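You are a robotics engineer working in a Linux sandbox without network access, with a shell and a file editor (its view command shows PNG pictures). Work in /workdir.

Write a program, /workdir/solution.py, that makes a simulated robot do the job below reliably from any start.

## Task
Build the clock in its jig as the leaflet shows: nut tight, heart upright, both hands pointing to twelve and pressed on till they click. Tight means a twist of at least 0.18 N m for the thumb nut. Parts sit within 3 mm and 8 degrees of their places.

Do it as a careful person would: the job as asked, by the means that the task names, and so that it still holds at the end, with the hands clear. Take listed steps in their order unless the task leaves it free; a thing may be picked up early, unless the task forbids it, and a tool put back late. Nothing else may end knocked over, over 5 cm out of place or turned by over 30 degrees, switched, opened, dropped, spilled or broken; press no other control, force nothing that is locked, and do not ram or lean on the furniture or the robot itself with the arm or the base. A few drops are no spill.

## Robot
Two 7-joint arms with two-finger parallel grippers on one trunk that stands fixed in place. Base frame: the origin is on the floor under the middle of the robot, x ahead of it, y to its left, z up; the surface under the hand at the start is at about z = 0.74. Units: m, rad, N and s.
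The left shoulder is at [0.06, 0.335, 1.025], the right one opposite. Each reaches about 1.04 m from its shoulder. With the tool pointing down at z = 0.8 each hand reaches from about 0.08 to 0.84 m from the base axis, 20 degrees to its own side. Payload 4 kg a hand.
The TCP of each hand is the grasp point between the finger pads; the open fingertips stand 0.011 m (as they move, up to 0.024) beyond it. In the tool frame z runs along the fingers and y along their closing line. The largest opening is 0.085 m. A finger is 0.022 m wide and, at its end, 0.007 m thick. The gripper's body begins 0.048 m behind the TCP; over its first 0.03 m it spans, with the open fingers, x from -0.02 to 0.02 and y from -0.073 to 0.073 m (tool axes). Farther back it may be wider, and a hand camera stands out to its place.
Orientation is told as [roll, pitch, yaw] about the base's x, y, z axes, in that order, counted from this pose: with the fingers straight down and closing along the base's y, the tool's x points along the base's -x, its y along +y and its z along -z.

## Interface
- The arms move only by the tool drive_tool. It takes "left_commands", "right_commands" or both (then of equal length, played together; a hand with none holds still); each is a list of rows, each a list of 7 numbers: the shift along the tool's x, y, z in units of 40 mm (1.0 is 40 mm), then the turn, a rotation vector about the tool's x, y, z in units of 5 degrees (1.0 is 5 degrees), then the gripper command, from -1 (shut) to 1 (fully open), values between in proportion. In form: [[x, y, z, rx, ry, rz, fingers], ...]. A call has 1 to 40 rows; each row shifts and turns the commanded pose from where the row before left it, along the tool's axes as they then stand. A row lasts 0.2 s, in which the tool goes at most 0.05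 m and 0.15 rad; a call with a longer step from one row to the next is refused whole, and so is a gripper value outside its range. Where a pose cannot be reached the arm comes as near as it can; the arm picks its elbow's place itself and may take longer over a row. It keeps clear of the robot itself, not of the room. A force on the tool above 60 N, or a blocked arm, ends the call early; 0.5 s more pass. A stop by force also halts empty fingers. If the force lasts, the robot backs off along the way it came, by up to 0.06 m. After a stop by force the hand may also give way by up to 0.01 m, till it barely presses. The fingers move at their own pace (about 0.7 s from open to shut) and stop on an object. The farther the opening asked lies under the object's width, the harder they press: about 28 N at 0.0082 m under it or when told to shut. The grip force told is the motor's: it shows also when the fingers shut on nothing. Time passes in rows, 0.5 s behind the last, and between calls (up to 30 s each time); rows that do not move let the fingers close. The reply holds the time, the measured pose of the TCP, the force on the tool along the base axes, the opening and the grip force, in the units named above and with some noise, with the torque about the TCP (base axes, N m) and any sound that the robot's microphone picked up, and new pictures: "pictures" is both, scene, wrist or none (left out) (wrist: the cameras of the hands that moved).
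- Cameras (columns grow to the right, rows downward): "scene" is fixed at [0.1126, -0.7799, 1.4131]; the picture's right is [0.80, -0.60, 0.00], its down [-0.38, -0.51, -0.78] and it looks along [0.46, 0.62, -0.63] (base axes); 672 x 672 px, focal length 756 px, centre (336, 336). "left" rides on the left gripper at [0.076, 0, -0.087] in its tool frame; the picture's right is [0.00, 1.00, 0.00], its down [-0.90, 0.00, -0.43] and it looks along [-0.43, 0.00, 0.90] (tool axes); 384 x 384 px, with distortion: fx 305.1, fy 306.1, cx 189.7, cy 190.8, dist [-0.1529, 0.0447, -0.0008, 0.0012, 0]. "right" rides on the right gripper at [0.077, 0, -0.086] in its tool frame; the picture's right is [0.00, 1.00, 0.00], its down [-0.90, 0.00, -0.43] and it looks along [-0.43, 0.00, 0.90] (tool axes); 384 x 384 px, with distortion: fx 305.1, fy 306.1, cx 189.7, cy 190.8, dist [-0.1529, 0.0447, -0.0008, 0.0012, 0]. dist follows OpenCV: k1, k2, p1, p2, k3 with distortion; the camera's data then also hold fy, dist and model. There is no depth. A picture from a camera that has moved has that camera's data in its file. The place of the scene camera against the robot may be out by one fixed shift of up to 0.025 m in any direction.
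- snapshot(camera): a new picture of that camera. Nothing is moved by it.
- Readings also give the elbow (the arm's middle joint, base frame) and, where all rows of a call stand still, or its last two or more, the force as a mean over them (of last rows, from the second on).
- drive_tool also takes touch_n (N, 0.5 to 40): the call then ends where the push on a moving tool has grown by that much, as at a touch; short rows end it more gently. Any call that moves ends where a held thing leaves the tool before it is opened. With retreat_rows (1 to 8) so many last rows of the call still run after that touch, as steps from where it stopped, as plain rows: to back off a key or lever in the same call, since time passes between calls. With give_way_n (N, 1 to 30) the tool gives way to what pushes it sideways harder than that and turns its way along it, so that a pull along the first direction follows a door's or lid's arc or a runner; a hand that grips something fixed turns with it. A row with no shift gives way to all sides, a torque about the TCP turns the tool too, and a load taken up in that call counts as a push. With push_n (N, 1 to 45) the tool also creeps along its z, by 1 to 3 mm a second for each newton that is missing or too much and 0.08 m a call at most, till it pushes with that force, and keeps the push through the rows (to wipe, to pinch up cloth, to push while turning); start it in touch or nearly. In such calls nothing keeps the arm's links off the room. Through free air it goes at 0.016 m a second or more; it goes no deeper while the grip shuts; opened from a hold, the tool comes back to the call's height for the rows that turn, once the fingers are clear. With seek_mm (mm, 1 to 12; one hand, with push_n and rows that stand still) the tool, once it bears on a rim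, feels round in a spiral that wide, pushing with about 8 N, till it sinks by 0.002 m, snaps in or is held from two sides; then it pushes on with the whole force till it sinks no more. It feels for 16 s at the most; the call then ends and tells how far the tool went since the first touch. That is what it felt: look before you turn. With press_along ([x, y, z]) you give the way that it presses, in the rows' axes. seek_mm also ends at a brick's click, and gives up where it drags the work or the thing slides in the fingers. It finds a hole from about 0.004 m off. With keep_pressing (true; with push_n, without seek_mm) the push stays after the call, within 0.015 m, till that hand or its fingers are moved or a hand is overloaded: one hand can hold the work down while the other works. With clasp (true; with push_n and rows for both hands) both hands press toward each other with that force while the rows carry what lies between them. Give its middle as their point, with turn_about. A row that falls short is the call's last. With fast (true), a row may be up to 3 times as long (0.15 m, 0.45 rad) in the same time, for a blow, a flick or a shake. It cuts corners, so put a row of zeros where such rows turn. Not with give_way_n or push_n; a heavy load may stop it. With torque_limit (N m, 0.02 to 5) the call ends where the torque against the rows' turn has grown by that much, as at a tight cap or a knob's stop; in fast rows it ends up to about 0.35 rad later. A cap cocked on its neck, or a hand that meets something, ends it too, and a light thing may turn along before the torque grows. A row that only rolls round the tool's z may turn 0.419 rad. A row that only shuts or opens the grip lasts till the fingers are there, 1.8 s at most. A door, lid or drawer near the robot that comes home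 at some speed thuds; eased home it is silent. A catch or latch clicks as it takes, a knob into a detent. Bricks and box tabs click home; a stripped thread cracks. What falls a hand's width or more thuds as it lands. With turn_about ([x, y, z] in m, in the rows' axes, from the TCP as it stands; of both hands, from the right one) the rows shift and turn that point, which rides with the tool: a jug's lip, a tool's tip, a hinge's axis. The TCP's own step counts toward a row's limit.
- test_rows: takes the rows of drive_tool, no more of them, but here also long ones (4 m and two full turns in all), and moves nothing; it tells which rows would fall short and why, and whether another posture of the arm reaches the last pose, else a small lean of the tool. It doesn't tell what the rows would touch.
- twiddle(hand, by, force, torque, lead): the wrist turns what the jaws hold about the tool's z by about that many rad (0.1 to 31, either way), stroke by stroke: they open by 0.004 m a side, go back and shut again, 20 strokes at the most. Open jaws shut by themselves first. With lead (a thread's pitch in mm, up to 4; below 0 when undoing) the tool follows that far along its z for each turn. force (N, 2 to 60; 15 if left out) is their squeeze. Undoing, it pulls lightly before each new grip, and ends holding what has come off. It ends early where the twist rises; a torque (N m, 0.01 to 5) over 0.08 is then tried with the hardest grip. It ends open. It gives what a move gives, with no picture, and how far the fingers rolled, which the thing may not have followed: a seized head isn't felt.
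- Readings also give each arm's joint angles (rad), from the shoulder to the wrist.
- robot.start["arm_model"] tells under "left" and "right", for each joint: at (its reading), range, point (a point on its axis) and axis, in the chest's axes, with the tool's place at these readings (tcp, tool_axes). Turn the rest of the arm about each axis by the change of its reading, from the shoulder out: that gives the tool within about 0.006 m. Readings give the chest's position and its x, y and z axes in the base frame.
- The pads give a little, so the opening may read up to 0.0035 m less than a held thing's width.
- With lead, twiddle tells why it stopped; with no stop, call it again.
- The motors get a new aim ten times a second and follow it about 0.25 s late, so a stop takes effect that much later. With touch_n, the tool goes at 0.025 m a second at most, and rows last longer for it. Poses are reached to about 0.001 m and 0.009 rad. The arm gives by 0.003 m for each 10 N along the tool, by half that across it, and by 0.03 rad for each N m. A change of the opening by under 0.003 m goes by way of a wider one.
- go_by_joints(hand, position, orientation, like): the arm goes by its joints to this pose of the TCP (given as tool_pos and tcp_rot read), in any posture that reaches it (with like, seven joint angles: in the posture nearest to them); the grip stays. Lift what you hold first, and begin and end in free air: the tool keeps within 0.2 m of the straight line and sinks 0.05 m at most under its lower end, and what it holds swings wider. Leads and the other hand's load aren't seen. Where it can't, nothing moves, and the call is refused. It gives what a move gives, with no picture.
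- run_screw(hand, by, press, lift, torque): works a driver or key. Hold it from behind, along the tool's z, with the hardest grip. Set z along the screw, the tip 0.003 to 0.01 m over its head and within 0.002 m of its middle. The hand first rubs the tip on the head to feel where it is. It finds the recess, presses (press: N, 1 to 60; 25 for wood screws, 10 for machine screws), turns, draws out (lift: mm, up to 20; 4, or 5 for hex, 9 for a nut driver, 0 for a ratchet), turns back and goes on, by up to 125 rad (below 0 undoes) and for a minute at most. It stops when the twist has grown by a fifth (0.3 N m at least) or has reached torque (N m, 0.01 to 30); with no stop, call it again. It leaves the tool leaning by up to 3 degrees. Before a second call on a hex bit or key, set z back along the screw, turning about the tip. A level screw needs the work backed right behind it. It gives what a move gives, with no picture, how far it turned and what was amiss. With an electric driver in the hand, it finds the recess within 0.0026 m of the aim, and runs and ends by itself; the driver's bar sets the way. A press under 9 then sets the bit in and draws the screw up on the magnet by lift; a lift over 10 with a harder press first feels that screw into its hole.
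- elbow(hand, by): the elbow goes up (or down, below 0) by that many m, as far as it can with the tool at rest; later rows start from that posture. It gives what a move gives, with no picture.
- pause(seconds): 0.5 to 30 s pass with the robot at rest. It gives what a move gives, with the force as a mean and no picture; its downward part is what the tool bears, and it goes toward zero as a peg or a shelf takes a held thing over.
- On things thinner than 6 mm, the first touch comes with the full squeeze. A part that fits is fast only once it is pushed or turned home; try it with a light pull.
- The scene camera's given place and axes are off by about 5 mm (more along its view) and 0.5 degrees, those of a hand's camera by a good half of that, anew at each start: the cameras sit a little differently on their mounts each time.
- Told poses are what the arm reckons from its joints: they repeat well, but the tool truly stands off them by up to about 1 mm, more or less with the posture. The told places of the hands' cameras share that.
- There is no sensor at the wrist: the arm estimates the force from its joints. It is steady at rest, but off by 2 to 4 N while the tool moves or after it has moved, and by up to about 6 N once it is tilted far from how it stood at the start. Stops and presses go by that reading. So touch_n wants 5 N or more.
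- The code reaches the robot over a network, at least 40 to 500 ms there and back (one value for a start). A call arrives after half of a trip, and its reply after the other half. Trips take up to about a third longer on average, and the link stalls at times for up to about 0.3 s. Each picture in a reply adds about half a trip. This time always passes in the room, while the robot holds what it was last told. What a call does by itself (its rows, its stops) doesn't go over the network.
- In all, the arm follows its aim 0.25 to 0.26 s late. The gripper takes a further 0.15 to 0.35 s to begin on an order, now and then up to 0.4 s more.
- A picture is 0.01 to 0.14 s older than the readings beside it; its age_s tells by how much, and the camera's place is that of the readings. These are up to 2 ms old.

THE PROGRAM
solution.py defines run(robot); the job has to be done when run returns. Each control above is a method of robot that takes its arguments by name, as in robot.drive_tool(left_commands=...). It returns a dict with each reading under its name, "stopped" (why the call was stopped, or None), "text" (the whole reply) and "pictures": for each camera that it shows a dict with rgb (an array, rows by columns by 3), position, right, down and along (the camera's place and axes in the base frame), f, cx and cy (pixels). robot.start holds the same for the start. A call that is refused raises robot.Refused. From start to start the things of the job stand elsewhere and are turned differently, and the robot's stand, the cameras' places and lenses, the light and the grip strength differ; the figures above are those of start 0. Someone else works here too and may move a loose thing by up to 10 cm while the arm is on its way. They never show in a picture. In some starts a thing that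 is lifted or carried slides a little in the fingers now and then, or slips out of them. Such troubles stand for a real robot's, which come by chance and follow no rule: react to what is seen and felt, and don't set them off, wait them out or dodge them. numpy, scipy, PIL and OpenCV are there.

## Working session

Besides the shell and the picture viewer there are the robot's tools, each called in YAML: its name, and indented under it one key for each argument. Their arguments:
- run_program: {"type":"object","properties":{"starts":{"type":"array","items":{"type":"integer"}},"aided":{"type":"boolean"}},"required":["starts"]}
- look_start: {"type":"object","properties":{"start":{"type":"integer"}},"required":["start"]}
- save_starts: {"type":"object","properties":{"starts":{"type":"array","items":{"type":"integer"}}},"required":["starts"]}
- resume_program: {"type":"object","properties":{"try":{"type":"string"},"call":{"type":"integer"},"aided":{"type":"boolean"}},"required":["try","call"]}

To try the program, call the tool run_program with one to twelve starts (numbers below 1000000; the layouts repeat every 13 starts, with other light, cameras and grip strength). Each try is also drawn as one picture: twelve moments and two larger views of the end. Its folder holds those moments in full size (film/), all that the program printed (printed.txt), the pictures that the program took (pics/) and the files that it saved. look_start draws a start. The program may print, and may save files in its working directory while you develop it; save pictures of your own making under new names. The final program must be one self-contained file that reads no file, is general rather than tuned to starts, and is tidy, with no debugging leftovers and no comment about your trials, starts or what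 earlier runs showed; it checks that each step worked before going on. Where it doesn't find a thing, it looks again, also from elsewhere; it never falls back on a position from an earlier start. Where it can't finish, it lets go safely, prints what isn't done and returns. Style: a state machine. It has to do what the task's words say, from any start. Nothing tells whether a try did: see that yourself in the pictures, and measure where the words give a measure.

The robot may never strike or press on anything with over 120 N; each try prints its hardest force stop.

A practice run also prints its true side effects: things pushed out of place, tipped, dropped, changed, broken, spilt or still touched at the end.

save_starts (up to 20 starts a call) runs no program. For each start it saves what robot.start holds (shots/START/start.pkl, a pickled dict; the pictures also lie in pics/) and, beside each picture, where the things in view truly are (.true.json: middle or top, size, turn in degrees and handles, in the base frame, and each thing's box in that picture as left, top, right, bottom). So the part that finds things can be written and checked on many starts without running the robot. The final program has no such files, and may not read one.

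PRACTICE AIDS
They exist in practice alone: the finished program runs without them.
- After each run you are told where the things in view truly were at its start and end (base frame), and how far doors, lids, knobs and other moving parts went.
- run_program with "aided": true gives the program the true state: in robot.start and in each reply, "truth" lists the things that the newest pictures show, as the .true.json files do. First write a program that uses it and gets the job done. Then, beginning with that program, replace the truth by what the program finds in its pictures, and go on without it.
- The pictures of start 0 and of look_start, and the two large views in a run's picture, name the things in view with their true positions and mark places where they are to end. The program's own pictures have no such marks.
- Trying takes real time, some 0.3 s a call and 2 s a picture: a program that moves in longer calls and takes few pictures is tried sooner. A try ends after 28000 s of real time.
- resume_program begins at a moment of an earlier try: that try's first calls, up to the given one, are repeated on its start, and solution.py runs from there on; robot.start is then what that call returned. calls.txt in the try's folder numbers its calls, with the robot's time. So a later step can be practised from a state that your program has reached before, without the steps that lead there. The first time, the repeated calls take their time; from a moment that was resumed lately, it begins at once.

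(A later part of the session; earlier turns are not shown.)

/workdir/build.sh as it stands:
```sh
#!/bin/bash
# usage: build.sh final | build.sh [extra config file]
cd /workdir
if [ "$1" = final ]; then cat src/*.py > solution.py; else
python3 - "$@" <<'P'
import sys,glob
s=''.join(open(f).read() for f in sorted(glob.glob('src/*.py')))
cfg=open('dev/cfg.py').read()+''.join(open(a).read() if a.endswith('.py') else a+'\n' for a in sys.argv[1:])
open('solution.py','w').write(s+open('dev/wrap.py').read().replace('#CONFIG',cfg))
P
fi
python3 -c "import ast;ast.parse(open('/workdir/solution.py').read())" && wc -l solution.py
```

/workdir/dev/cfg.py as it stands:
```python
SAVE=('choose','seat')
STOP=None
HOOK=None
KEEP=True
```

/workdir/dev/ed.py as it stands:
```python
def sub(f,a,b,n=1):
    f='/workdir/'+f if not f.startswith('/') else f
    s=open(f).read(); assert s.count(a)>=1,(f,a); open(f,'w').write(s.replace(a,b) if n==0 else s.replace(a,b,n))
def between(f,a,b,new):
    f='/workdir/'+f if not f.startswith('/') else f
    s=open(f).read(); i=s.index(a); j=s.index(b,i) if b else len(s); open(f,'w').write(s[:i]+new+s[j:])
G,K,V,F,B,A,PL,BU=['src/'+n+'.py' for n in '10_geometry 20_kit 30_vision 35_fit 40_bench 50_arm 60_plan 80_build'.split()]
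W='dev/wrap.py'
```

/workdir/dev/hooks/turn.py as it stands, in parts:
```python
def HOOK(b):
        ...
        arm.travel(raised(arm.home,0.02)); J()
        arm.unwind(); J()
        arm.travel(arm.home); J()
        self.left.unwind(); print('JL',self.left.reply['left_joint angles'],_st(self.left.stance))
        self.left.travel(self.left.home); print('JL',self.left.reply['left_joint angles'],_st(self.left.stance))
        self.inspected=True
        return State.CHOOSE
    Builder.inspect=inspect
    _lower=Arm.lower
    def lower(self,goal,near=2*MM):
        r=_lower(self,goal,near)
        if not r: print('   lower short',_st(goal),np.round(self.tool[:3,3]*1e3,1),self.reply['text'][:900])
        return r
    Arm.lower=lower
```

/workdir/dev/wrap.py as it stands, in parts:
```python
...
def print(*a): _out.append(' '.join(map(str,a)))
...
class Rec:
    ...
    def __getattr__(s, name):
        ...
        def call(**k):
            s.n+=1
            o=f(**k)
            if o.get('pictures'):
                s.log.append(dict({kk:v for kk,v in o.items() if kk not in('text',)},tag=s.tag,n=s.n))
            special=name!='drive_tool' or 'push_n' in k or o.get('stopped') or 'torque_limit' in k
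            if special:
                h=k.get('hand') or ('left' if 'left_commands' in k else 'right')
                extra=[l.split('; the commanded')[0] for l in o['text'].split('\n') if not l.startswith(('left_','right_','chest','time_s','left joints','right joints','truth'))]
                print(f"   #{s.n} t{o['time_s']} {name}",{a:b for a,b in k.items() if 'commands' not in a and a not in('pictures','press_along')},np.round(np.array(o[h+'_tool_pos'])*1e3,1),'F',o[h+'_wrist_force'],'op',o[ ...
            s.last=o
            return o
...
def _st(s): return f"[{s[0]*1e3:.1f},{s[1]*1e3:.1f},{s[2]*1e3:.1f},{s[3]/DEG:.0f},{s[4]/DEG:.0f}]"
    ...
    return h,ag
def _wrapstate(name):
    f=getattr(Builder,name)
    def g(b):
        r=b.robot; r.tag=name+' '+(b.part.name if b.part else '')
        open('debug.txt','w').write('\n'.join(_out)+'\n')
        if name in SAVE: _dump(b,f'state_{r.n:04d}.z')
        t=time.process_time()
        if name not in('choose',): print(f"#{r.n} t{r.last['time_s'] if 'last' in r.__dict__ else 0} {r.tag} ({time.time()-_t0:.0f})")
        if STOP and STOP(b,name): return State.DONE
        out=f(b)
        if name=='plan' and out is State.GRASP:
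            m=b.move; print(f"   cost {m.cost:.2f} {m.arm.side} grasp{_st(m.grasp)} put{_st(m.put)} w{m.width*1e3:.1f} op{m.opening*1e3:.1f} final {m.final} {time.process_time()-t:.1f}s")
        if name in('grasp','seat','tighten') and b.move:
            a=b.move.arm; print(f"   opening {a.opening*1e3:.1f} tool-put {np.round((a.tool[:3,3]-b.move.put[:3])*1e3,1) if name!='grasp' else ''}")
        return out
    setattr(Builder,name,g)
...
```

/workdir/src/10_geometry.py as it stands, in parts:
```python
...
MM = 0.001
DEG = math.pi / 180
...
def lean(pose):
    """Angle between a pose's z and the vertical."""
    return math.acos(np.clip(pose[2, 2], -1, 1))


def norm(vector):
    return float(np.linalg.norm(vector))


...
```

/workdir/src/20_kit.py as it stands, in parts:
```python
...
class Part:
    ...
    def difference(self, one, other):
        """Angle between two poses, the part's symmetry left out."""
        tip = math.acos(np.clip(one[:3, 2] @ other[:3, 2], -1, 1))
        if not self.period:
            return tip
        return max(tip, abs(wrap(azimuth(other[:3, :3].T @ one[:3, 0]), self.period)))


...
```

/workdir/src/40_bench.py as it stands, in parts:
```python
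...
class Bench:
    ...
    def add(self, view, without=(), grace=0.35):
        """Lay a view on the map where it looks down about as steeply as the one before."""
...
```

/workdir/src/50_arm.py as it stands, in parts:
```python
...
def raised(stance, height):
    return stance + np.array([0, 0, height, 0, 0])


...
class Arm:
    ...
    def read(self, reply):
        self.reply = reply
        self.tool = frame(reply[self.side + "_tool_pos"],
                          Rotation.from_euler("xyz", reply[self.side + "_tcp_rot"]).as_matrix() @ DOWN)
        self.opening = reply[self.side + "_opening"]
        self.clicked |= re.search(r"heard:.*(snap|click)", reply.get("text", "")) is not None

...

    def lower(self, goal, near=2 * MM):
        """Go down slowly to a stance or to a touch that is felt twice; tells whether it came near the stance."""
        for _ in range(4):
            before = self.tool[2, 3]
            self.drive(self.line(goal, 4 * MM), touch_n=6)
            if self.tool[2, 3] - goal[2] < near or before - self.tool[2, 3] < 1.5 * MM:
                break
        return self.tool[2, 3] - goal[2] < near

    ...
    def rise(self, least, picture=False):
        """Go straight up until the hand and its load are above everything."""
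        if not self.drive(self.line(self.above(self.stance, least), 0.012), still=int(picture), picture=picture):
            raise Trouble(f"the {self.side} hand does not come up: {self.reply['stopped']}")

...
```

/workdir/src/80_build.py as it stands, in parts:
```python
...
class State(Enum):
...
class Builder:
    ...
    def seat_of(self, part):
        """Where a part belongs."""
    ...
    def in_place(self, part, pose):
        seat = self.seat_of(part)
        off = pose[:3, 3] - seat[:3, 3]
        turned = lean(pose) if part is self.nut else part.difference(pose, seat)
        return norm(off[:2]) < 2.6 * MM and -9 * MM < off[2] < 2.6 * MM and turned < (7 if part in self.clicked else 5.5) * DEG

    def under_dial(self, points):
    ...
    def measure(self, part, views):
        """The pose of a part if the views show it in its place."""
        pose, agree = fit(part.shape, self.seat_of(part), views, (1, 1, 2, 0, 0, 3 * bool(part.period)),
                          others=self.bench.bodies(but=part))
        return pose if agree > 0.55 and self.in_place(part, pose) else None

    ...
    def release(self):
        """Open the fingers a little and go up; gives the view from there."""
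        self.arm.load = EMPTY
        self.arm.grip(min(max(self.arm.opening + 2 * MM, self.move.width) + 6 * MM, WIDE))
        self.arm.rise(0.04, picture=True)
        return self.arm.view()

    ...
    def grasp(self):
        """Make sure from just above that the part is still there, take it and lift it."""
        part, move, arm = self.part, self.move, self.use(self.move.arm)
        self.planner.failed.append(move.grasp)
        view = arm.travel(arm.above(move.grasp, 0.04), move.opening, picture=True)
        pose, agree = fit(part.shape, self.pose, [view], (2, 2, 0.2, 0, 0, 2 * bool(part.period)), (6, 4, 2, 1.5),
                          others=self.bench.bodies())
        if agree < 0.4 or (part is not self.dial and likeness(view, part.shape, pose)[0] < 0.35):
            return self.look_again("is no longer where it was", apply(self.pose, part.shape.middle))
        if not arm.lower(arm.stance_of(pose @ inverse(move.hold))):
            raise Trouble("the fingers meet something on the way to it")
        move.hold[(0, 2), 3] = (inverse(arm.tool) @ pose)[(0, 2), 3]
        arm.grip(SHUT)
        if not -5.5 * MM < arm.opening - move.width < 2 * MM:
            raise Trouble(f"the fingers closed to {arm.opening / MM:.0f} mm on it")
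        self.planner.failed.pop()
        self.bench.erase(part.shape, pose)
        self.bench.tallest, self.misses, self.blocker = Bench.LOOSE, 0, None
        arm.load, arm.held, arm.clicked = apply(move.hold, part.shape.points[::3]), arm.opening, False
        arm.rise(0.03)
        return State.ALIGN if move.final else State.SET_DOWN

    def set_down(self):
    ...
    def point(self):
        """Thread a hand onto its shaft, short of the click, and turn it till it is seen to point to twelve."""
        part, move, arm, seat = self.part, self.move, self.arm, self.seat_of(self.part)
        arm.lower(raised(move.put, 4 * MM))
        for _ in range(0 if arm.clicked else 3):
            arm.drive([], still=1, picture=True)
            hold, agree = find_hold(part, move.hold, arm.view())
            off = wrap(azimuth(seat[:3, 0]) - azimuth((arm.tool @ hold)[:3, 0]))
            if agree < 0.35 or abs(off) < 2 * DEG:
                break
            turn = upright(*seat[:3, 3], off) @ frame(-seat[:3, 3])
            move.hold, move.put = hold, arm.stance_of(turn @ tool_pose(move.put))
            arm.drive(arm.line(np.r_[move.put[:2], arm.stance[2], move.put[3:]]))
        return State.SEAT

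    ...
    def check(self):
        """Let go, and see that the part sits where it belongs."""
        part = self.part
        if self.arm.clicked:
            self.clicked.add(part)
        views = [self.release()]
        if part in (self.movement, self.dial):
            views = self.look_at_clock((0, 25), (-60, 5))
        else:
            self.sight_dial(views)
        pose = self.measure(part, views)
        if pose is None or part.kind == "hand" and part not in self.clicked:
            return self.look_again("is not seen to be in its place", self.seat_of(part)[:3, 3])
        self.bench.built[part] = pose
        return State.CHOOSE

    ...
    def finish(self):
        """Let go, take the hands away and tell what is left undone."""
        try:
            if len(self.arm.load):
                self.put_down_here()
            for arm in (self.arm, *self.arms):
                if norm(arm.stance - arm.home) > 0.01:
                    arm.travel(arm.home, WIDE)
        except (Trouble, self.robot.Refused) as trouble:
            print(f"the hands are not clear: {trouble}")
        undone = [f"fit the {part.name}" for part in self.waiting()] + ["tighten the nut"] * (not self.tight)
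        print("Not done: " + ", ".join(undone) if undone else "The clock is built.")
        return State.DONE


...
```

```bash
cd /workdir && grep -v "^   #.* fit JIG\|fit LEAF" runs/014_start3/debug.txt | sed -n '/plan minute hand/,$p' | cut -c1-700 | awk 'NR<16 || /hand|torque|clicked|J /' | head -70; sed -n '/point hour/,/check minute/p' runs/014_start3/debug.txt | cut -c1-250;  sed -n '/check minute/,$p' runs/014_start3/debug.txt | cut -c1-250
```

```text
#25 t87.5 plan minute hand (98)
   cost 1.14 right grasp[711.4,-244.6,765.8,-90,0] put[680.0,-490.0,765.8,-180,0] w15.9 op24.9 final False 0.6s
#25 t87.5 grasp minute hand (99)
   #26 fit MINUTE_HAND (711.0,-244.7,740.0 yaw90.2 lean0.0) ag 0.97 d[-0.3 -0.  -0. ] w[-0. -0.  0.]
   opening 15.7 tool-put 
#29 t100.0 set_down minute hand (116)
   #30 hold d[-0.8  0.4  0.1] w[ 0.  -0.6 -0.2] lean 0 ag 0.98 0.6s truth-fit [ 0.9 -0.1 -1.2] tilt 0 yaw -1
#33 t111.4 locate minute hand (134)
   #35 search minute hand (680.8,-490.1,740.0 yaw0.0 lean0.0) iou 0.89 ag 0.96 paint True 0.8s
#35 t115.8 plan minute hand (141)
#35 t115.8 locate movement (141)
   #37 search movement (415.1,-155.6,740.0 yaw-150.4 lean0.0) iou 0.86 ag 0.81 paint True 2.1s
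#37 t123.6 plan movement (152)
   cost 0.89 left grasp[415.1,-155.6,761.8,210,0] put[380.0,10.0,761.8,60,-0] w56.0 op65.0 final False 0.4s
#37 t123.6 grasp movement (153)
   #92 t334.8 twiddle {'hand': 'right', 'by': 31, 'force': 15, 'torque': 0.27} [ 613.5 -280.3  809.7] F [-0.3, 0.4, 0.0] op 0.038 fingers rolled: 15.882 | strokes: 6
   #93 t394.7 twiddle {'hand': 'right', 'by': 31, 'force': 15, 'torque': 0.27} [ 613.4 -280.4  808.9] F [-0.1, -0.1, 0.9] op 0.038 fingers rolled: 12.566 | strokes: 5
   #94 t458.4 twiddle {'hand': 'right', 'by': 31, 'force': 15, 'torque': 0.27} [ 613.1 -279.7  809.2] F [-1.3, -0.2, -0.7] op 0.0377 fingers rolled: 9.652 | strokes: 6 | stopped: the twist at the wrist rose to the torque asked for
   #95 t470.1 twiddle {'hand': 'right', 'by': 31, 'force': 15, 'torque': 0.27} [ 613.3 -279.7  809.3] F [-1.7, -0.8, 0.9] op 0.0357 fingers rolled: 0.035 | strokes: 2 | stopped: the twist at the wrist rose to the torque asked for
#99 t478.9 locate hour hand (704)
   #101 search hour hand (765.6,-307.8,740.0 yaw-136.4 lean0.0) iou 0.91 ag 0.93 paint True 0.6s
#101 t484.6 plan hour hand (711)
#101 t484.6 grasp hour hand (711)
#105 t496.6 align hour hand (722)
#107 t504.1 point hour hand (735)
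left_wrist_torque: [-0.12, 0.11, -0.08]
right_wrist_torque: [-0.25, 0.19, 0.08]
stopped in row 4 (right hand): the force on the tool changed by as much as was asked; the commanded pose now 
#110 t508.6 seat hour hand (743)
left_wrist_torque: [-0.12, 0.09, -0.13]
right_wrist_torque: [-0.25, 0.13, 0.09]
stopped in row 4 (right hand): the force on the tool changed by as much as was asked; the commanded pose now
   clicked True
   #113 t514.6 drive_tool {'torque_limit': 0.6} [ 613.9 -279.9  821.5] F [-3.6, 0.8, 5.8] op 0.0145 
   torque [-0.29, -0.18, -0.18]
#115 t518.2 locate minute hand (759)
   #117 search minute hand (680.6,-490.3,740.0 yaw-0.1 lean0.0) iou 0.90 ag 0.99 paint True 0.9s
#117 t523.4 plan minute hand (766)
#117 t523.4 grasp minute hand (766)
#121 t532.5 align minute hand (776)
#123 t538.0 point minute hand (784)
#125 t540.5 seat minute hand (791)
   clicked True
   #128 t546.9 drive_tool {'torque_limit': 0.6} [ 613.1 -279.8  831.4] F [-0.7, -2.0, 7.6] op 0.0157 
   torque [-0.1, 0.13, 0.21]
J [0.616, 1.124, -0.237, 0.785, 0.272, 0.82, -0.112] [675.7,186.6,829.1,-140,25]
J [0.826, 1.021, 0.222, 1.602, 0.246, -0.449, -0.38] [650.5,164.5,798.3,-140,55]
J [0.873, 1.127, 0.286, 1.695, 0.101, -0.806, -0.321] [645.4,159.7,784.2,-140,65]
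J [-0.119, 0.157, 0.532, 1.798, -0.089, 1.213, 0.326] [361.4,-521.5,1019.1,-200,0]
J [-0.11, 0.131, 0.529, 1.754, -0.072, 1.276, 0.309] [359.9,-519.7,1039.8,-200,0]
   #137 t571.7 go_by_joints {'hand': 'right', 'position': [0.5266443966187528, -0.21026685835079006, 1.08], 'like': [0.2617993877991494, 0.1, 0.0, 1.9, 0.0, 0.3, 0.0], 'orientation': [0.0, 0.8726646259971647, -2.8797932657906435]} [ 526.8 -210.2 1080.3] F [0.7, 0.9, -0.2] op 0.0244 
J [0.075, -0.049, -0.15, 2.176, -0.234, 0.145, 0.248] [526.8,-210.2,1080.3,-165,50]
J [-0.576, 0.147, -0.007, 1.787, -0.002, 1.21, 0.218] [360.0,-519.9,1020.2,-200,0]
   #140 t580.4 go_by_joints {'hand': 'left', 'position': [0.5234443966187527, 0.21126685835079, 1.08], 'like': [-0.2617993877991494, 0.1, 0.0, 1.9, 0.0, 0.3, 0.0], 'orientation': [0.0, 0.8726646259971647, 2.8797932657906435]} [ 523.7  211.4 1079.9] F [0.1, 0.8, -0.9] op 0.0853 
#107 t504.1 point hour hand (735)
   #108 t506.4 drive_tool {'touch_n': 6} [ 614.7 -279.2  831.7] F [-0.4, 0.4, 2.0] op 0.0151 stopped in row 8 (right): TOUCH
   #109 t507.8 drive_tool {'touch_n': 6} [ 613.9 -279.6  830.8] F [-0.9, 0.3, 0.7] op 0.0151 stopped in row 4 (right): TOUCH
   lower short [613.6,-280.1,824.5,-167,0] [ 613.9 -279.6  830.8] time_s: 507.8
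left_tool_pos: [0.3596, 0.5202, 1.0205]
left_tcp_rot: [0.0, -0.004, -2.796]
left_wrist_force: [0.6, 0.1, 0.7]
left_wrist_torque: [-0.12, 0.11, -0.08]
left_opening: 0.0853
left_grip_force: 0.0
left_joint angles: [-0.801, 0.161, -0.272, 1.777, 0.045, 1.215, 0.173]
left_elbow: [0.102, 0.3808, 1.4399]
right_tool_pos: [0.6139, -0.2796, 0.8308]
right_tcp_rot: [0.0, 0.007, -2.912]
right_wrist_force: [-0.9, 0.3, 0.7]
right_wrist_torque: [-0.25, 0.19, 0.08]
right_opening: 0.0151
right_grip_force: 39.1
right_joint angles: [-0.031, 0.803, -0.215, 1.395, 0.187, 0.958, 0.003]
right_elbow: [0.361, -0.3451, 1.3181]
right joints allow a turn about the tool's z of: [3.84, -3.665]
chest position: [0.0002, 0.0001, 1.0247]
chest axes: [[1.0, 0.0, 0.0], [0.0, 1.0, 0.0], [0.0, 0.0, 1.0]]
stopped in row 4 (right hand): the force on the tool changed by as much as was asked; the commanded pose now 
   #110 hold d[-0.3 -0.2  0.3] w[-0.   0.   0.7] lean 0 ag 0.90 0.6s truth-fit [1.1 0.6 0.1] tilt 0 yaw -0
#110 t508.6 seat hour hand (743)
   #111 t511.0 drive_tool {'touch_n': 6} [ 614.2 -279.5  831. ] F [-1.2, 0.2, 0.3] op 0.0151 stopped in row 4 (right): TOUCH
   lower short [613.6,-280.1,817.5,-167,0] [ 614.2 -279.5  831. ] time_s: 511.0
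left_tool_pos: [0.3596, 0.5202, 1.0205]
left_tcp_rot: [0.0, -0.004, -2.796]
left_wrist_force: [-0.1, 1.2, -0.5]
left_wrist_torque: [-0.12, 0.09, -0.13]
left_opening: 0.0853
left_grip_force: 0.0
left_joint angles: [-0.803, 0.161, -0.272, 1.777, 0.045, 1.215, 0.173]
left_elbow: [0.102, 0.3808, 1.4399]
right_tool_pos: [0.6142, -0.2795, 0.831]
right_tcp_rot: [0.0, 0.007, -2.912]
right_wrist_force: [-1.2, 0.2, 0.3]
right_wrist_torque: [-0.25, 0.13, 0.09]
right_opening: 0.0151
right_grip_force: 38.9
right_joint angles: [-0.031, 0.803, -0.215, 1.393, 0.187, 0.958, 0.003]
right_elbow: [0.361, -0.3451, 1.3181]
right joints allow a turn about the tool's z of: [3.84, -3.665]
chest position: [0.0002, 0.0001, 1.0247]
chest axes: [[1.0, 0.0, 0.0], [0.0, 1.0, 0.0], [0.0, 0.0, 1.0]]
stopped in row 4 (right hand): the force on the tool changed by as much as was asked; the commanded pose now
   #112 t512.4 drive_tool {'push_n': 8} [ 613.9 -279.8  821.3] F [-2.3, -0.5, 5.1] op 0.0151 heard: snap
   opening 15.1 tool-put [0.3 0.3 0.8]
   clicked True
   #113 t514.6 drive_tool {'torque_limit': 0.6} [ 613.9 -279.9  821.5] F [-3.6, 0.8, 5.8] op 0.0145 
   torque [-0.29, -0.18, -0.18]
   #115 fit HOUR_HAND (613.4,-279.8,795.6 yaw0.2 lean0.0) ag 0.89 d[-0.1  0.6  1. ] w[ 0.   0.  -5.9]
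#115 t518.2 locate minute hand (759)
   #117 search minute hand (680.6,-490.3,740.0 yaw-0.1 lean0.0) iou 0.90 ag 0.99 paint True 0.9s
#117 t523.4 plan minute hand (766)
   cost 0.05 right grasp[680.6,-490.3,765.8,-192,0] put[613.5,-280.4,831.1,-191,-0] w15.9 op24.9 final True 0.1s
#117 t523.4 grasp minute hand (766)
   #118 fit MINUTE_HAND (680.8,-490.3,739.9 yaw0.1 lean0.0) ag 0.95 d[ 0.2  0.1 -0.1] w[0.  0.  0.2]
   opening 15.7 tool-put 
#121 t532.5 align minute hand (776)
   #122 hold d[-0.3  1.   0. ] w[-0.  -0.1 -1.2] lean 0 ag 0.93 0.6s truth-fit [ 1.3 -0.1 -0.3] tilt 0 yaw -1
   #122 fit DIAL (613.4,-280.4,765.3 yaw0.9 lean0.0) ag 0.97 d[-0.  0. -0.] w[ 0.   0.  -0.2]
#123 t538.0 point minute hand (784)
   #125 hold d[ 0.3 -0.1 -0.1] w[0.  0.3 0. ] lean 0 ag 0.91 0.6s truth-fit [-10.2   2.6  15.3] tilt 0 yaw -2
#125 t540.5 seat minute hand (791)
   #126 t543.3 drive_tool {'touch_n': 6} [ 612.6 -279.4  831.8] F [0.0, -1.3, 1.3] op 0.0157 heard: snap | stopped in row 4 (right): TOUCH
   #127 t544.7 drive_tool {'push_n': 8} [ 612.6 -279.4  831.7] F [-2.2, -1.6, 7.5] op 0.0157 
   opening 15.7 tool-put [-0.4 -0.1  0.4]
   clicked True
   #128 t546.9 drive_tool {'torque_limit': 0.6} [ 613.1 -279.8  831.4] F [-0.7, -2.0, 7.6] op 0.0157 
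   torque [-0.1, 0.13, 0.21]
   #130 fit MINUTE_HAND (613.2,-280.5,805.7 yaw-0.2 lean0.0) ag 0.78 d[-0.3 -0.2  0.4] w[0.  0.  3.9]
J [0.616, 1.124, -0.237, 0.785, 0.272, 0.82, -0.112] [675.7,186.6,829.1,-140,25]
J [0.826, 1.021, 0.222, 1.602, 0.246, -0.449, -0.38] [650.5,164.5,798.3,-140,55]
J [0.873, 1.127, 0.286, 1.695, 0.101, -0.806, -0.321] [645.4,159.7,784.2,-140,65]
J [-0.119, 0.157, 0.532, 1.798, -0.089, 1.213, 0.326] [361.4,-521.5,1019.1,-200,0]
J [-0.11, 0.131, 0.529, 1.754, -0.072, 1.276, 0.309] [359.9,-519.7,1039.8,-200,0]
   #137 t571.7 go_by_joints {'hand': 'right', 'position': [0.5266443966187528, -0.21026685835079006, 1.08], 'like': [0.2617993877991494, 0.1, 0.0, 1.9, 0.0, 0.3, 0.0], 'orientation': [0.0, 0.8726646259971647, -2.8797932657906435]} [ 526.8 -210.2 1080
J [0.075, -0.049, -0.15, 2.176, -0.234, 0.145, 0.248] [526.8,-210.2,1080.3,-165,50]
J [-0.576, 0.147, -0.007, 1.787, -0.002, 1.21, 0.218] [360.0,-519.9,1020.2,-200,0]
   #140 t580.4 go_by_joints {'hand': 'left', 'position': [0.5234443966187527, 0.21126685835079, 1.08], 'like': [-0.2617993877991494, 0.1, 0.0, 1.9, 0.0, 0.3, 0.0], 'orientation': [0.0, 0.8726646259971647, 2.8797932657906435]} [ 523.7  211.4 1079.9] F
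JL [0.023, -0.056, -0.197, 2.183, -0.271, 0.147, 0.284] [523.7,211.4,1079.9,165,50]
JL [-0.607, 0.148, -0.045, 1.782, 0.007, 1.213, 0.213] [360.6,520.4,1020.8,200,0]
#141 t584.0 finish  (834)
The clock is built.
```

```bash
cd /workdir && python3 - <<'E'
exec(open('/workdir/dev/ed.py').read())
sub(BU,'''        turned = lean(pose) if part is self.nut else part.difference(pose, seat)
        return norm(off[:2]) < 2.6 * MM and -9 * MM < off[2] < 2.6 * MM and turned < (7 if part in self.clicked else 5.5) * DEG
''','''        turned = lean(pose) if part is self.nut or part.kind == "hand" else part.difference(pose, seat)
        return norm(off[:2]) < 2.6 * MM and -9 * MM < off[2] < 2.6 * MM and turned < 5.5 * DEG
''')
sub(BU,'''        arm.rise(0.03)
        return State.ALIGN if move.final else State.SET_DOWN
''','''        if part.kind == "hand" and move.final and self.in_place(part, pose):
            return State.POINT      # it may be fast on its shaft, and is not pulled
        arm.rise(0.03)
        return State.ALIGN if move.final else State.SET_DOWN
''')
sub(BU,'''        arm.lower(raised(move.put, 4 * MM))
''','''        if arm.tool[2, 3] > move.put[2] + 4 * MM:
            arm.lower(raised(move.put, 4 * MM), touch=12)
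''')
sub(A,'''    def lower(self, goal, near=2 * MM):''','''    def lower(self, goal, near=2 * MM, touch=6):''')
sub(A,'''touch_n=6)''','''touch_n=touch)''')
sub(BU,'''        if self.arm.clicked:
            self.clicked.add(part)
        views = [self.release()]
''','''        views = [self.release()]
        if self.arm.clicked:
            self.clicked.add(part)
''')
sub(BU,'''(1, 1, 2, 0, 0, 3 * bool(part.period)),
                          others''','''(1, 1, 2, 0, 0, 4 * bool(part.period)),
                          others''')
sub(BU,'''        print("Not done: "''','''        undone += [f"point the {part.name} to twelve" for part, pose in self.bench.built.items()
                   if part.kind == "hand" and part.difference(pose, self.seat_of(part)) > 8 * DEG]
        print("Not done: "''')
sub(W,'''def _wrapstate(name):''','''_lower=Arm.lower
def _lw(self,goal,*a,**k):
    r=_lower(self,goal,*a,**k)
    if not r and not self.reply['stopped']: print('   lower short',_st(goal),np.round(self.tool[:3,3]*1e3,1),self.reply[self.side+'_wrist_force'],self.reply[self.side+'_joint angles'])
    return r
Arm.lower=_lw
def _wrapstate(name):''')
sub(W,"'left joints','right joints','truth'","'left joints','right joints','truth','left_','right_'")
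E
./build.sh
```

```text
1942 solution.py
```

run_program:
  starts: [0,2,5,6,7,9,10,11,12]
  aided: true

```text
start 0: the program ran to its end; ended at 1080 s after 314 calls; force stops 0; side effects: none; picture: runs/015_start0/film.png
truly, at the start (base frame, m): clock movement middle [0.561, -0.002, 0.771], turned 104.0 degrees; clock dial middle [0.47, -0.441, 0.749], turned -49.0 degrees; round peg middle [0.562, -0.085, 0.752], turned -36.0 degrees; heart peg middle [0.72, -0.066, 0.751], turned 53.0 degrees; round peg middle [0.434, -0.01, 0.752], turned 89.0 degrees; round peg middle [0.764, -0.164, 0.752], turned 92.0 degrees; square peg middle [0.452, -0.089, 0.751], turned 17.0 degrees; round peg middle [0.426, -0.154, 0.752], turned -28.0 degrees; round peg middle [0.481, -0.232, 0.752], turned 155.0 degrees; square peg middle [0.729, 0.058, 0.751], turned 152.0 degrees; round peg middle [0.84, 0.157, 0.752], turned 34.0 degrees; square peg middle [0.475, -0.159, 0.751], turned 112.0 degrees; round peg middle [0.463, 0.131, 0.752], turned -82.0 degrees; round peg middle [0.471, 0.217, 0.752], turned 50.0 degrees; thumb nut middle [0.771, -0.066, 0.744], turned -46.0 degrees; hour hand middle [0.862, 0.073, 0.745], turned -119.0 degrees
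truly, at the end (base frame, m): clock movement middle [0.622, -0.18, 0.781], turned -91.0 degrees; clock dial middle [0.615, -0.18, 0.775], turned -90.0 degrees; round peg middle [0.546, -0.14, 0.779], turned -109.0 degrees; heart peg middle [0.694, -0.181, 0.778], turned -91.0 degrees; round peg middle [0.654, -0.25, 0.779], turned 58.0 degrees; round peg middle [0.655, -0.112, 0.779], turned 92.0 degrees; square peg middle [0.614, -0.26, 0.778], turned -1.0 degrees; round peg middle [0.545, -0.22, 0.779], turned -44.0 degrees; round peg middle [0.683, -0.221, 0.779], turned 155.0 degrees; square peg middle [0.535, -0.18, 0.778], turned 179.0 degrees; round peg middle [0.684, -0.141, 0.779], turned 17.0 degrees; square peg middle [0.615, -0.101, 0.778], turned 90.0 degrees; round peg middle [0.574, -0.249, 0.779], turned -113.0 degrees; round peg middle [0.575, -0.111, 0.779], turned 18.0 degrees; thumb nut middle [0.614, -0.18, 0.789], turned -73.0 degrees; hour hand middle [0.633, -0.18, 0.8], turned -91.0 degrees
the blue peg at 7 is no longer where it was
CHECK hour hand: the left hand does not come up: None
The clock is built.
calls 314 cpu 50 built 17

start 2: the program ran to its end; ended at 895 s after 236 calls; force stops 0; side effects: none; picture: runs/015_start2/film.png
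truly, at the start (base frame, m): clock movement middle [0.499, 0.103, 0.771], turned 154.0 degrees; clock dial middle [0.611, -0.375, 0.749], turned 23.0 degrees; round peg middle [0.527, 0.368, 0.752], turned -151.0 degrees; heart peg middle [0.568, 0.205, 0.751], turned -106.0 degrees; round peg middle [0.671, 0.473, 0.752], turned 172.0 degrees; round peg middle [0.701, 0.135, 0.752], turned 88.0 degrees; square peg middle [0.756, 0.101, 0.751], turned 109.0 degrees; round peg middle [0.843, 0.271, 0.752], turned 77.0 degrees; round peg middle [0.617, 0.125, 0.752], turned 49.0 degrees; square peg middle [0.802, 0.092, 0.751], turned 21.0 degrees; round peg middle [0.779, 0.443, 0.752], turned -114.0 degrees; square peg middle [0.925, 0.378, 0.751], turned -58.0 degrees; round peg middle [0.699, 0.079, 0.752], turned -170.0 degrees; round peg middle [0.516, 0.186, 0.752], turned -115.0 degrees; thumb nut middle [0.672, -0.196, 0.744], turned 168.0 degrees; hour hand middle [0.738, -0.187, 0.745], turned 70.0 degrees
truly, at the end (base frame, m): clock movement middle [0.672, -0.03, 0.781], turned -90.0 degrees; clock dial middle [0.664, -0.03, 0.775], turned -90.0 degrees; round peg middle [0.527, 0.368, 0.752], turned -151.0 degrees; heart peg middle [0.744, -0.03, 0.778], turned -89.0 degrees; round peg middle [0.705, -0.099, 0.779], turned 115.0 degrees; round peg middle [0.701, 0.135, 0.752], turned 88.0 degrees; square peg middle [0.665, -0.11, 0.778], turned -179.0 degrees; round peg middle [0.595, -0.07, 0.779], turned 34.0 degrees; round peg middle [0.617, 0.125, 0.752], turned 49.0 degrees; square peg middle [0.585, -0.03, 0.778], turned 90.0 degrees; round peg middle [0.779, 0.443, 0.752], turned -114.0 degrees; square peg middle [0.664, 0.05, 0.778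], turned -179.0 degrees; round peg middle [0.625, -0.099, 0.779], turned 150.0 degrees; round peg middle [0.516, 0.186, 0.752], turned -115.0 degrees; thumb nut middle [0.664, -0.03, 0.789], turned 152.0 degrees; hour hand middle [0.738, -0.187, 0.745], turned 70.0 degrees
Not done: fit the orange peg at 1, fit the brown peg at 11, fit the pink peg at 10, fit the purple peg at 8, fit the blue peg at 7, fit the hour hand,
calls 236 cpu 33 built 10

start 5: the program ran to its end; ended at 1226 s after 359 calls; force stops 0; side effects: none; picture: runs/015_start5/film.png
truly, at the start (base frame, m): clock movement middle [0.585, 0.015, 0.771], turned -10.0 degrees; clock dial middle [0.595, -0.463, 0.749], turned 81.0 degrees; round peg middle [0.712, 0.081, 0.752], turned -157.0 degrees; heart peg middle [0.517, 0.228, 0.751], turned -162.0 degrees; round peg middle [0.739, 0.24, 0.752], turned 111.0 degrees; round peg middle [0.682, -0.216, 0.752], turned -87.0 degrees; square peg middle [0.756, -0.099, 0.751], turned 24.0 degrees; round peg middle [0.711, 0.029, 0.752], turned -123.0 degrees; round peg middle [0.66, 0.009, 0.752], turned 171.0 degrees; square peg middle [0.704, 0.328, 0.751], turned 134.0 degrees; round peg middle [0.649, 0.058, 0.752], turned 124.0 degrees; square peg middle [0.522, 0.02, 0.751], turned -32.0 degrees; round peg middle [0.752, 0.132, 0.752], turned -104.0 degrees; round peg middle [0.414, 0.08, 0.752], turned 136.0 degrees; thumb nut middle [0.744, -0.031, 0.744], turned 24.0 degrees; hour hand middle [0.403, 0.026, 0.745], turned 108.0 degrees
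truly, at the end (base frame, m): clock movement middle [0.622, -0.13, 0.781], turned -90.0 degrees; clock dial middle [0.615, -0.13, 0.775], turned -90.0 degrees; round peg middle [0.546, -0.09, 0.779], turned 169.0 degrees; heart peg middle [0.694, -0.131, 0.778], turned -91.0 degrees; round peg middle [0.654, -0.2, 0.779], turned 81.0 degrees; round peg middle [0.655, -0.061, 0.779], turned -37.0 degrees; square peg middle [0.615, -0.05, 0.778], turned 0.0 degrees; round peg middle [0.545, -0.17, 0.779], turned -141.0 degrees; round peg middle [0.683, -0.171, 0.779], turned 154.0 degrees; square peg middle [0.614, -0.21, 0.778], turned 90.0 degrees; round peg middle [0.684, -0.091, 0.779], turned 122.0 degrees; square peg middle [0.535, -0.13, 0.778], turned -90.0 degrees; round peg middle [0.574, -0.199, 0.779], turned -134.0 degrees; round peg middle [0.575, -0.061, 0.779], turned 121.0 degrees; thumb nut middle [0.614, -0.13, 0.789], turned 5.0 degrees; hour hand middle [0.633, -0.13, 0.8], turned -90.0 degrees
ALIGN square peg at 3: it slipped out of the fingers
CHECK hour hand: the right hand does not come up: None
the hour hand is no longer where it was
CHECK hour hand: the right hand does not come up: None
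The clock is built.
calls 359 cpu 61 built 17

start 6: the program ran to its end; ended at 1031 s after 328 calls; force stops 0; side effects: none; picture: runs/015_start6/film.png
truly, at the start (base frame, m): clock movement middle [0.583, -0.095, 0.771], turned -95.0 degrees; clock dial middle [0.491, -0.523, 0.749], turned -61.0 degrees; round peg middle [0.777, 0.074, 0.752], turned 90.0 degrees; heart peg middle [0.746, -0.232, 0.751], turned -166.0 degrees; round peg middle [0.427, -0.236, 0.752], turned 174.0 degrees; round peg middle [0.712, -0.356, 0.752], turned 7.0 degrees; square peg middle [0.667, 0.218, 0.751], turned 150.0 degrees; round peg middle [0.775, -0.026, 0.752], turned 88.0 degrees; round peg middle [0.75, -0.083, 0.752], turned -142.0 degrees; square peg middle [0.754, -0.308, 0.751], turned -96.0 degrees; round peg middle [0.736, -0.188, 0.752], turned -100.0 degrees; square peg middle [0.62, -0.161, 0.751], turned -149.0 degrees; round peg middle [0.755, 0.017, 0.752], turned -22.0 degrees; round peg middle [0.706, -0.3, 0.752], turned -77.0 degrees; thumb nut middle [0.882, -0.014, 0.744], turned 158.0 degrees; hour hand middle [0.736, -0.134, 0.745], turned -61.0 degrees
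truly, at the end (base frame, m): clock movement middle [0.623, -0.28, 0.781], turned -90.0 degrees; clock dial middle [0.615, -0.28, 0.775], turned -90.0 degrees; round peg middle [0.545, -0.24, 0.779], turned 61.0 degrees; heart peg middle [0.694, -0.28, 0.778], turned -90.0 degrees; round peg middle [0.654, -0.349, 0.779], turned 162.0 degrees; round peg middle [0.655, -0.211, 0.779], turned 29.0 degrees; square peg middle [0.614, -0.36, 0.778], turned 0.0 degrees; round peg middle [0.545, -0.32, 0.779], turned 101.0 degrees; round peg middle [0.684, -0.32, 0.779], turned -144.0 degrees; square peg middle [0.615, -0.2, 0.778], turned -89.0 degrees; round peg middle [0.684, -0.24, 0.779], turned -113.0 degrees; square peg middle [0.535, -0.28, 0.778], turned -90.0 degrees; round peg middle [0.575, -0.349, 0.779], turned -22.0 degrees; round peg middle [0.575, -0.211, 0.779], turned -44.0 degrees; thumb nut middle [0.615, -0.28, 0.789], turned 124.0 degrees; hour hand middle [0.634, -0.28, 0.8], turned -90.0 degrees
PLAN thumb nut: there is no way to take it
PLAN thumb nut: there is no way to take it
PLAN thumb nut: there is no way to take it
PLAN thumb nut: there is no way to take it
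PLAN thumb nut: there is no way to take it
PLAN thumb nut: there is no way to take it
The clock is built.
calls 328 cpu 53 built 17

start 7: the program ran to its end; ended at 1561 s after 594 calls; force stops 0; side effects: none; picture: runs/015_start7/film.png
truly, at the start (base frame, m): clock movement middle [0.555, -0.001, 0.771], turned -86.0 degrees; clock dial middle [0.415, -0.404, 0.749], turned 156.0 degrees; round peg middle [0.858, 0.125, 0.752], turned 68.0 degrees; heart peg middle [0.444, 0.072, 0.751], turned -63.0 degrees; round peg middle [0.736, -0.118, 0.752], turned -73.0 degrees; round peg middle [0.34, 0.019, 0.752], turned 147.0 degrees; square peg middle [0.649, -0.085, 0.749], turned -92.0 degrees; round peg middle [0.491, -0.175, 0.752], turned 40.0 degrees; round peg middle [0.736, 0.152, 0.752], turned -23.0 degrees; square peg middle [0.754, 0.199, 0.751], turned -153.0 degrees; round peg middle [0.581, 0.255, 0.752], turned -180.0 degrees; square peg middle [0.628, 0.022, 0.751], turned -13.0 degrees; round peg middle [0.748, -0.04, 0.752], turned 36.0 degrees; round peg middle [0.451, 0.23, 0.752], turned -44.0 degrees; thumb nut middle [0.614, -0.335, 0.744], turned 30.0 degrees; hour hand middle [0.503, -0.097, 0.745], turned 148.0 degrees
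truly, at the end (base frame, m): clock movement middle [0.622, -0.18, 0.781], turned -90.0 degrees; clock dial middle [0.614, -0.181, 0.775], turned -91.0 degrees; round peg middle [0.546, -0.14, 0.779], turned 66.0 degrees; heart peg middle [0.694, -0.182, 0.778], turned -91.0 degrees; round peg middle [0.653, -0.251, 0.779], turned -74.0 degrees; round peg middle [0.655, -0.112, 0.779], turned 118.0 degrees; square peg middle [0.616, -0.101, 0.778], turned -91.0 degrees; round peg middle [0.544, -0.22, 0.779], turned 39.0 degrees; round peg middle [0.683, -0.222, 0.779], turned -10.0 degrees; square peg middle [0.613, -0.261, 0.778], turned -91.0 degrees; round peg middle [0.684, -0.142, 0.779], turned 76.0 degrees; square peg middle [0.534, -0.18, 0.778], turned -91.0 degrees; round peg middle [0.573, -0.249, 0.779], turned 21.0 degrees; round peg middle [0.576, -0.111, 0.779], turned -170.0 degrees; thumb nut middle [0.614, -0.18, 0.789], turned 10.0 degrees; hour hand middle [0.634, -0.181, 0.8], turned -93.0 degrees
CHECK hour hand: the right hand does not come up: None
CHECK hour hand: the right hand does not come up: None
CHECK hour hand: the right hand does not come up: None
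CHECK hour hand: the right hand does not come up: None
CHECK hour hand: the right hand does not come up: None
CHECK hour hand: the right hand does not come up: None
CHECK hour hand: the right hand does not come up: None
Not done: fit the hour hand, fit the minute hand
calls 594 cpu 95 built 15

start 9: the program ran to its end; ended at 216 s after 91 calls; force stops 0; side effects: none; picture: runs/015_start9/film.png
truly, at the start (base frame, m): clock movement middle [0.631, 0.107, 0.771], turned 90.0 degrees; clock dial middle [0.581, -0.379, 0.749], turned -9.0 degrees; round peg middle [0.448, 0.214, 0.752], turned -175.0 degrees; heart peg middle [0.763, 0.16, 0.751], turned -104.0 degrees; round peg middle [0.452, 0.127, 0.752], turned 69.0 degrees; round peg middle [0.719, -0.095, 0.752], turned 167.0 degrees; square peg middle [0.405, 0.288, 0.751], turned -153.0 degrees; round peg middle [0.505, -0.085, 0.752], turned 71.0 degrees; round peg middle [0.74, 0.107, 0.752], turned 97.0 degrees; square peg middle [0.765, -0.02, 0.751], turned 5.0 degrees; round peg middle [0.498, 0.008, 0.752], turned 75.0 degrees; square peg middle [0.553, 0.414, 0.751], turned 137.0 degrees; round peg middle [0.596, 0.44, 0.752], turned 26.0 degrees; round peg middle [0.809, 0.201, 0.752], turned -56.0 degrees; thumb nut middle [0.511, 0.29, 0.744], turned -175.0 degrees; hour hand middle [0.747, 0.241, 0.745], turned -33.0 degrees
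truly, at the end (base frame, m): clock movement middle [0.408, 0.045, 0.771], turned -26.0 degrees; clock dial middle [0.581, -0.379, 0.749], turned -9.0 degrees; round peg middle [0.448, 0.214, 0.752], turned -175.0 degrees; heart peg middle [0.763, 0.16, 0.751], turned -104.0 degrees; round peg middle [0.452, 0.127, 0.752], turned 69.0 degrees; square peg middle [0.405, 0.288, 0.751], turned -153.0 degrees; round peg middle [0.429, -0.08, 0.752], turned 70.0 degrees; round peg middle [0.74, 0.107, 0.752], turned 97.0 degrees; square peg middle [0.765, -0.02, 0.751], turned 5.0 degrees; round peg middle [0.498, 0.008, 0.752], turned 75.0 degrees; square peg middle [0.553, 0.414, 0.751], turned 137.0 degrees; round peg middle [0.596, 0.44, 0.752], turned 26.0 degrees; round peg middle [0.809, 0.201, 0.752], turned -56.0 degrees; thumb nut middle [0.511, 0.29, 0.744], turned -175.0 degrees; hour hand middle [0.747, 0.241, 0.745], turned -33.0 degrees
SET_DOWN movement: the left arm stopped on its way: None
SET_DOWN movement: the left arm stopped on its way: None
SET_DOWN movement: the left arm stopped on its way: None
SET_DOWN movement: the left arm stopped on its way: None
SET_DOWN movement: the left arm stopped on its way: None
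SET_DOWN movement: the left arm stopped on its way: None
SET_DOWN movement: the left arm stopped on its way: None
Not done: fit the movement, fit the dial, fit the thumb nut, fit the square peg at 3, fit the square peg at 6, fit the square peg at 9, fit the heart 
calls 91 cpu 13 built 0

start 10: the program ran to its end; ended at 1199 s after 373 calls; force stops 0; side effects: none; picture: runs/015_start10/film.png
truly, at the start (base frame, m): clock movement middle [0.538, -0.049, 0.771], turned 71.0 degrees; clock dial middle [0.569, -0.53, 0.749], turned -95.0 degrees; round peg middle [0.772, 0.173, 0.752], turned 177.0 degrees; heart peg middle [0.439, 0.149, 0.751], turned 32.0 degrees; round peg middle [0.493, -0.126, 0.752], turned 98.0 degrees; round peg middle [0.662, -0.019, 0.752], turned 175.0 degrees; square peg middle [0.726, 0.111, 0.751], turned 48.0 degrees; round peg middle [0.727, -0.039, 0.752], turned -63.0 degrees; round peg middle [0.447, -0.05, 0.752], turned 5.0 degrees; square peg middle [0.666, 0.029, 0.749], turned -168.0 degrees; round peg middle [0.753, 0.249, 0.752], turned 44.0 degrees; square peg middle [0.811, 0.221, 0.751], turned -40.0 degrees; round peg middle [0.481, 0.102, 0.752], turned 117.0 degrees; round peg middle [0.732, 0.158, 0.752], turned 7.0 degrees; thumb nut middle [0.567, 0.281, 0.744], turned 5.0 degrees; hour hand middle [0.874, 0.105, 0.745], turned -57.0 degrees
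truly, at the end (base frame, m): clock movement middle [0.622, -0.18, 0.781], turned -90.0 degrees; clock dial middle [0.614, -0.18, 0.775], turned -90.0 degrees; round peg middle [0.545, -0.14, 0.779], turned 144.0 degrees; heart peg middle [0.694, -0.181, 0.778], turned -91.0 degrees; round peg middle [0.654, -0.25, 0.779], turned 83.0 degrees; round peg middle [0.655, -0.111, 0.779], turned 172.0 degrees; square peg middle [0.535, -0.18, 0.778], turned 90.0 degrees; round peg middle [0.545, -0.22, 0.779], turned -92.0 degrees; round peg middle [0.684, -0.22, 0.779], turned -12.0 degrees; square peg middle [0.615, -0.1, 0.778], turned 179.0 degrees; round peg middle [0.684, -0.14, 0.779], turned 98.0 degrees; square peg middle [0.614, -0.26, 0.778], turned 0.0 degrees; round peg middle [0.574, -0.249, 0.779], turned 85.0 degrees; round peg middle [0.575, -0.111, 0.779], turned -22.0 degrees; thumb nut middle [0.614, -0.18, 0.789], turned -48.0 degrees; hour hand middle [0.874, 0.105, 0.745], turned -57.0 degrees
PLAN hour hand: there is no way to take it
PLAN hour hand: there is no way to take it
PLAN hour hand: there is no way to take it
PLAN hour hand: there is no way to take it
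PLAN hour hand: there is no way to take it
PLAN hour hand: there is no way to take it
PLAN hour hand: there is no way to take it
Not done: fit the hour hand, fit the minute hand
calls 373 cpu 62 built 15

start 11: the program ran to its end; ended at 1129 s after 324 calls; force stops 0; side effects: none; picture: runs/015_start11/film.png
truly, at the start (base frame, m): clock movement middle [0.666, 0.22, 0.771], turned 7.0 degrees; clock dial middle [0.514, -0.549, 0.749], turned 69.0 degrees; round peg middle [0.813, -0.043, 0.752], turned 10.0 degrees; heart peg middle [0.865, 0.058, 0.751], turned -78.0 degrees; round peg middle [0.678, -0.101, 0.752], turned 150.0 degrees; round peg middle [0.702, -0.154, 0.752], turned -137.0 degrees; square peg middle [0.725, -0.064, 0.751], turned -4.0 degrees; round peg middle [0.653, -0.163, 0.752], turned -1.0 degrees; round peg middle [0.667, 0.168, 0.752], turned -58.0 degrees; square peg middle [0.767, -0.161, 0.751], turned 160.0 degrees; round peg middle [0.757, 0.101, 0.752], turned -22.0 degrees; square peg middle [0.355, 0.055, 0.751], turned -71.0 degrees; round peg middle [0.765, 0.12, 0.75], turned -175.0 degrees; round peg middle [0.444, 0.156, 0.752], turned -67.0 degrees; thumb nut middle [0.611, -0.118, 0.744], turned -152.0 degrees; hour hand middle [0.771, -0.216, 0.745], turned 134.0 degrees
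truly, at the end (base frame, m): clock movement middle [0.622, -0.279, 0.781], turned -90.0 degrees; clock dial middle [0.615, -0.28, 0.775], turned -90.0 degrees; round peg middle [0.545, -0.24, 0.779], turned 8.0 degrees; heart peg middle [0.695, -0.28, 0.778], turned -90.0 degrees; round peg middle [0.655, -0.349, 0.779], turned 135.0 degrees; round peg middle [0.655, -0.21, 0.779], turned -143.0 degrees; square peg middle [0.615, -0.36, 0.778], turned 0.0 degrees; round peg middle [0.545, -0.32, 0.779], turned -60.0 degrees; round peg middle [0.684, -0.32, 0.779], turned 44.0 degrees; square peg middle [0.615, -0.2, 0.778], turned -180.0 degrees; round peg middle [0.684, -0.239, 0.779], turned -157.0 degrees; square peg middle [0.535, -0.28, 0.778], turned -90.0 degrees; round peg middle [0.575, -0.349, 0.779], turned -169.0 degrees; round peg middle [0.575, -0.211, 0.779], turned -96.0 degrees; thumb nut middle [0.614, -0.279, 0.789], turned -175.0 degrees; hour hand middle [0.634, -0.28, 0.8], turned -91.0 degrees
ALIGN dial: it slipped out of the fingers
GRASP dial: it slipped out of the fingers
The clock is built.
calls 324 cpu 49 built 17

start 12: the program ran to its end; ended at 880 s after 266 calls; force stops 0; side effects: none; picture: runs/015_start12/film.png
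truly, at the start (base frame, m): clock movement middle [0.583, -0.022, 0.771], turned -95.0 degrees; clock dial middle [0.647, -0.411, 0.749], turned -171.0 degrees; round peg middle [0.397, -0.154, 0.752], turned 18.0 degrees; heart peg middle [0.736, 0.088, 0.751], turned -145.0 degrees; round peg middle [0.477, -0.085, 0.752], turned 103.0 degrees; round peg middle [0.579, 0.285, 0.752], turned -72.0 degrees; square peg middle [0.53, 0.316, 0.751], turned 96.0 degrees; round peg middle [0.742, 0.174, 0.752], turned -65.0 degrees; round peg middle [0.431, -0.232, 0.752], turned 136.0 degrees; square peg middle [0.792, 0.079, 0.751], turned 46.0 degrees; round peg middle [0.464, 0.011, 0.752], turned -46.0 degrees; square peg middle [0.689, -0.077, 0.751], turned 43.0 degrees; round peg middle [0.87, 0.07, 0.752], turned 23.0 degrees; round peg middle [0.725, -0.146, 0.752], turned -159.0 degrees; thumb nut middle [0.745, -0.051, 0.744], turned 59.0 degrees; hour hand middle [0.665, -0.016, 0.745], turned -54.0 degrees
truly, at the end (base frame, m): clock movement middle [0.622, -0.18, 0.781], turned -90.0 degrees; clock dial middle [0.614, -0.181, 0.775], turned -91.0 degrees; round peg middle [0.545, -0.14, 0.779], turned 3.0 degrees; heart peg middle [0.694, -0.182, 0.778], turned -91.0 degrees; round peg middle [0.654, -0.251, 0.779], turned 75.0 degrees; round peg middle [0.655, -0.112, 0.779], turned -95.0 degrees; square peg middle [0.613, -0.261, 0.778], turned 88.0 degrees; round peg middle [0.545, -0.22, 0.779], turned -100.0 degrees; round peg middle [0.683, -0.222, 0.779], turned 137.0 degrees; square peg middle [0.615, -0.101, 0.778], turned 89.0 degrees; round peg middle [0.684, -0.142, 0.779], turned -78.0 degrees; square peg middle [0.534, -0.18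, 0.778], turned 0.0 degrees; round peg middle [0.574, -0.25, 0.779], turned 37.0 degrees; round peg middle [0.575, -0.111, 0.779], turned -144.0 degrees; thumb nut middle [0.614, -0.18, 0.789], turned 35.0 degrees; hour hand middle [0.633, -0.18, 0.8], turned -88.0 degrees
The clock is built.
calls 266 cpu 43 built 17
```

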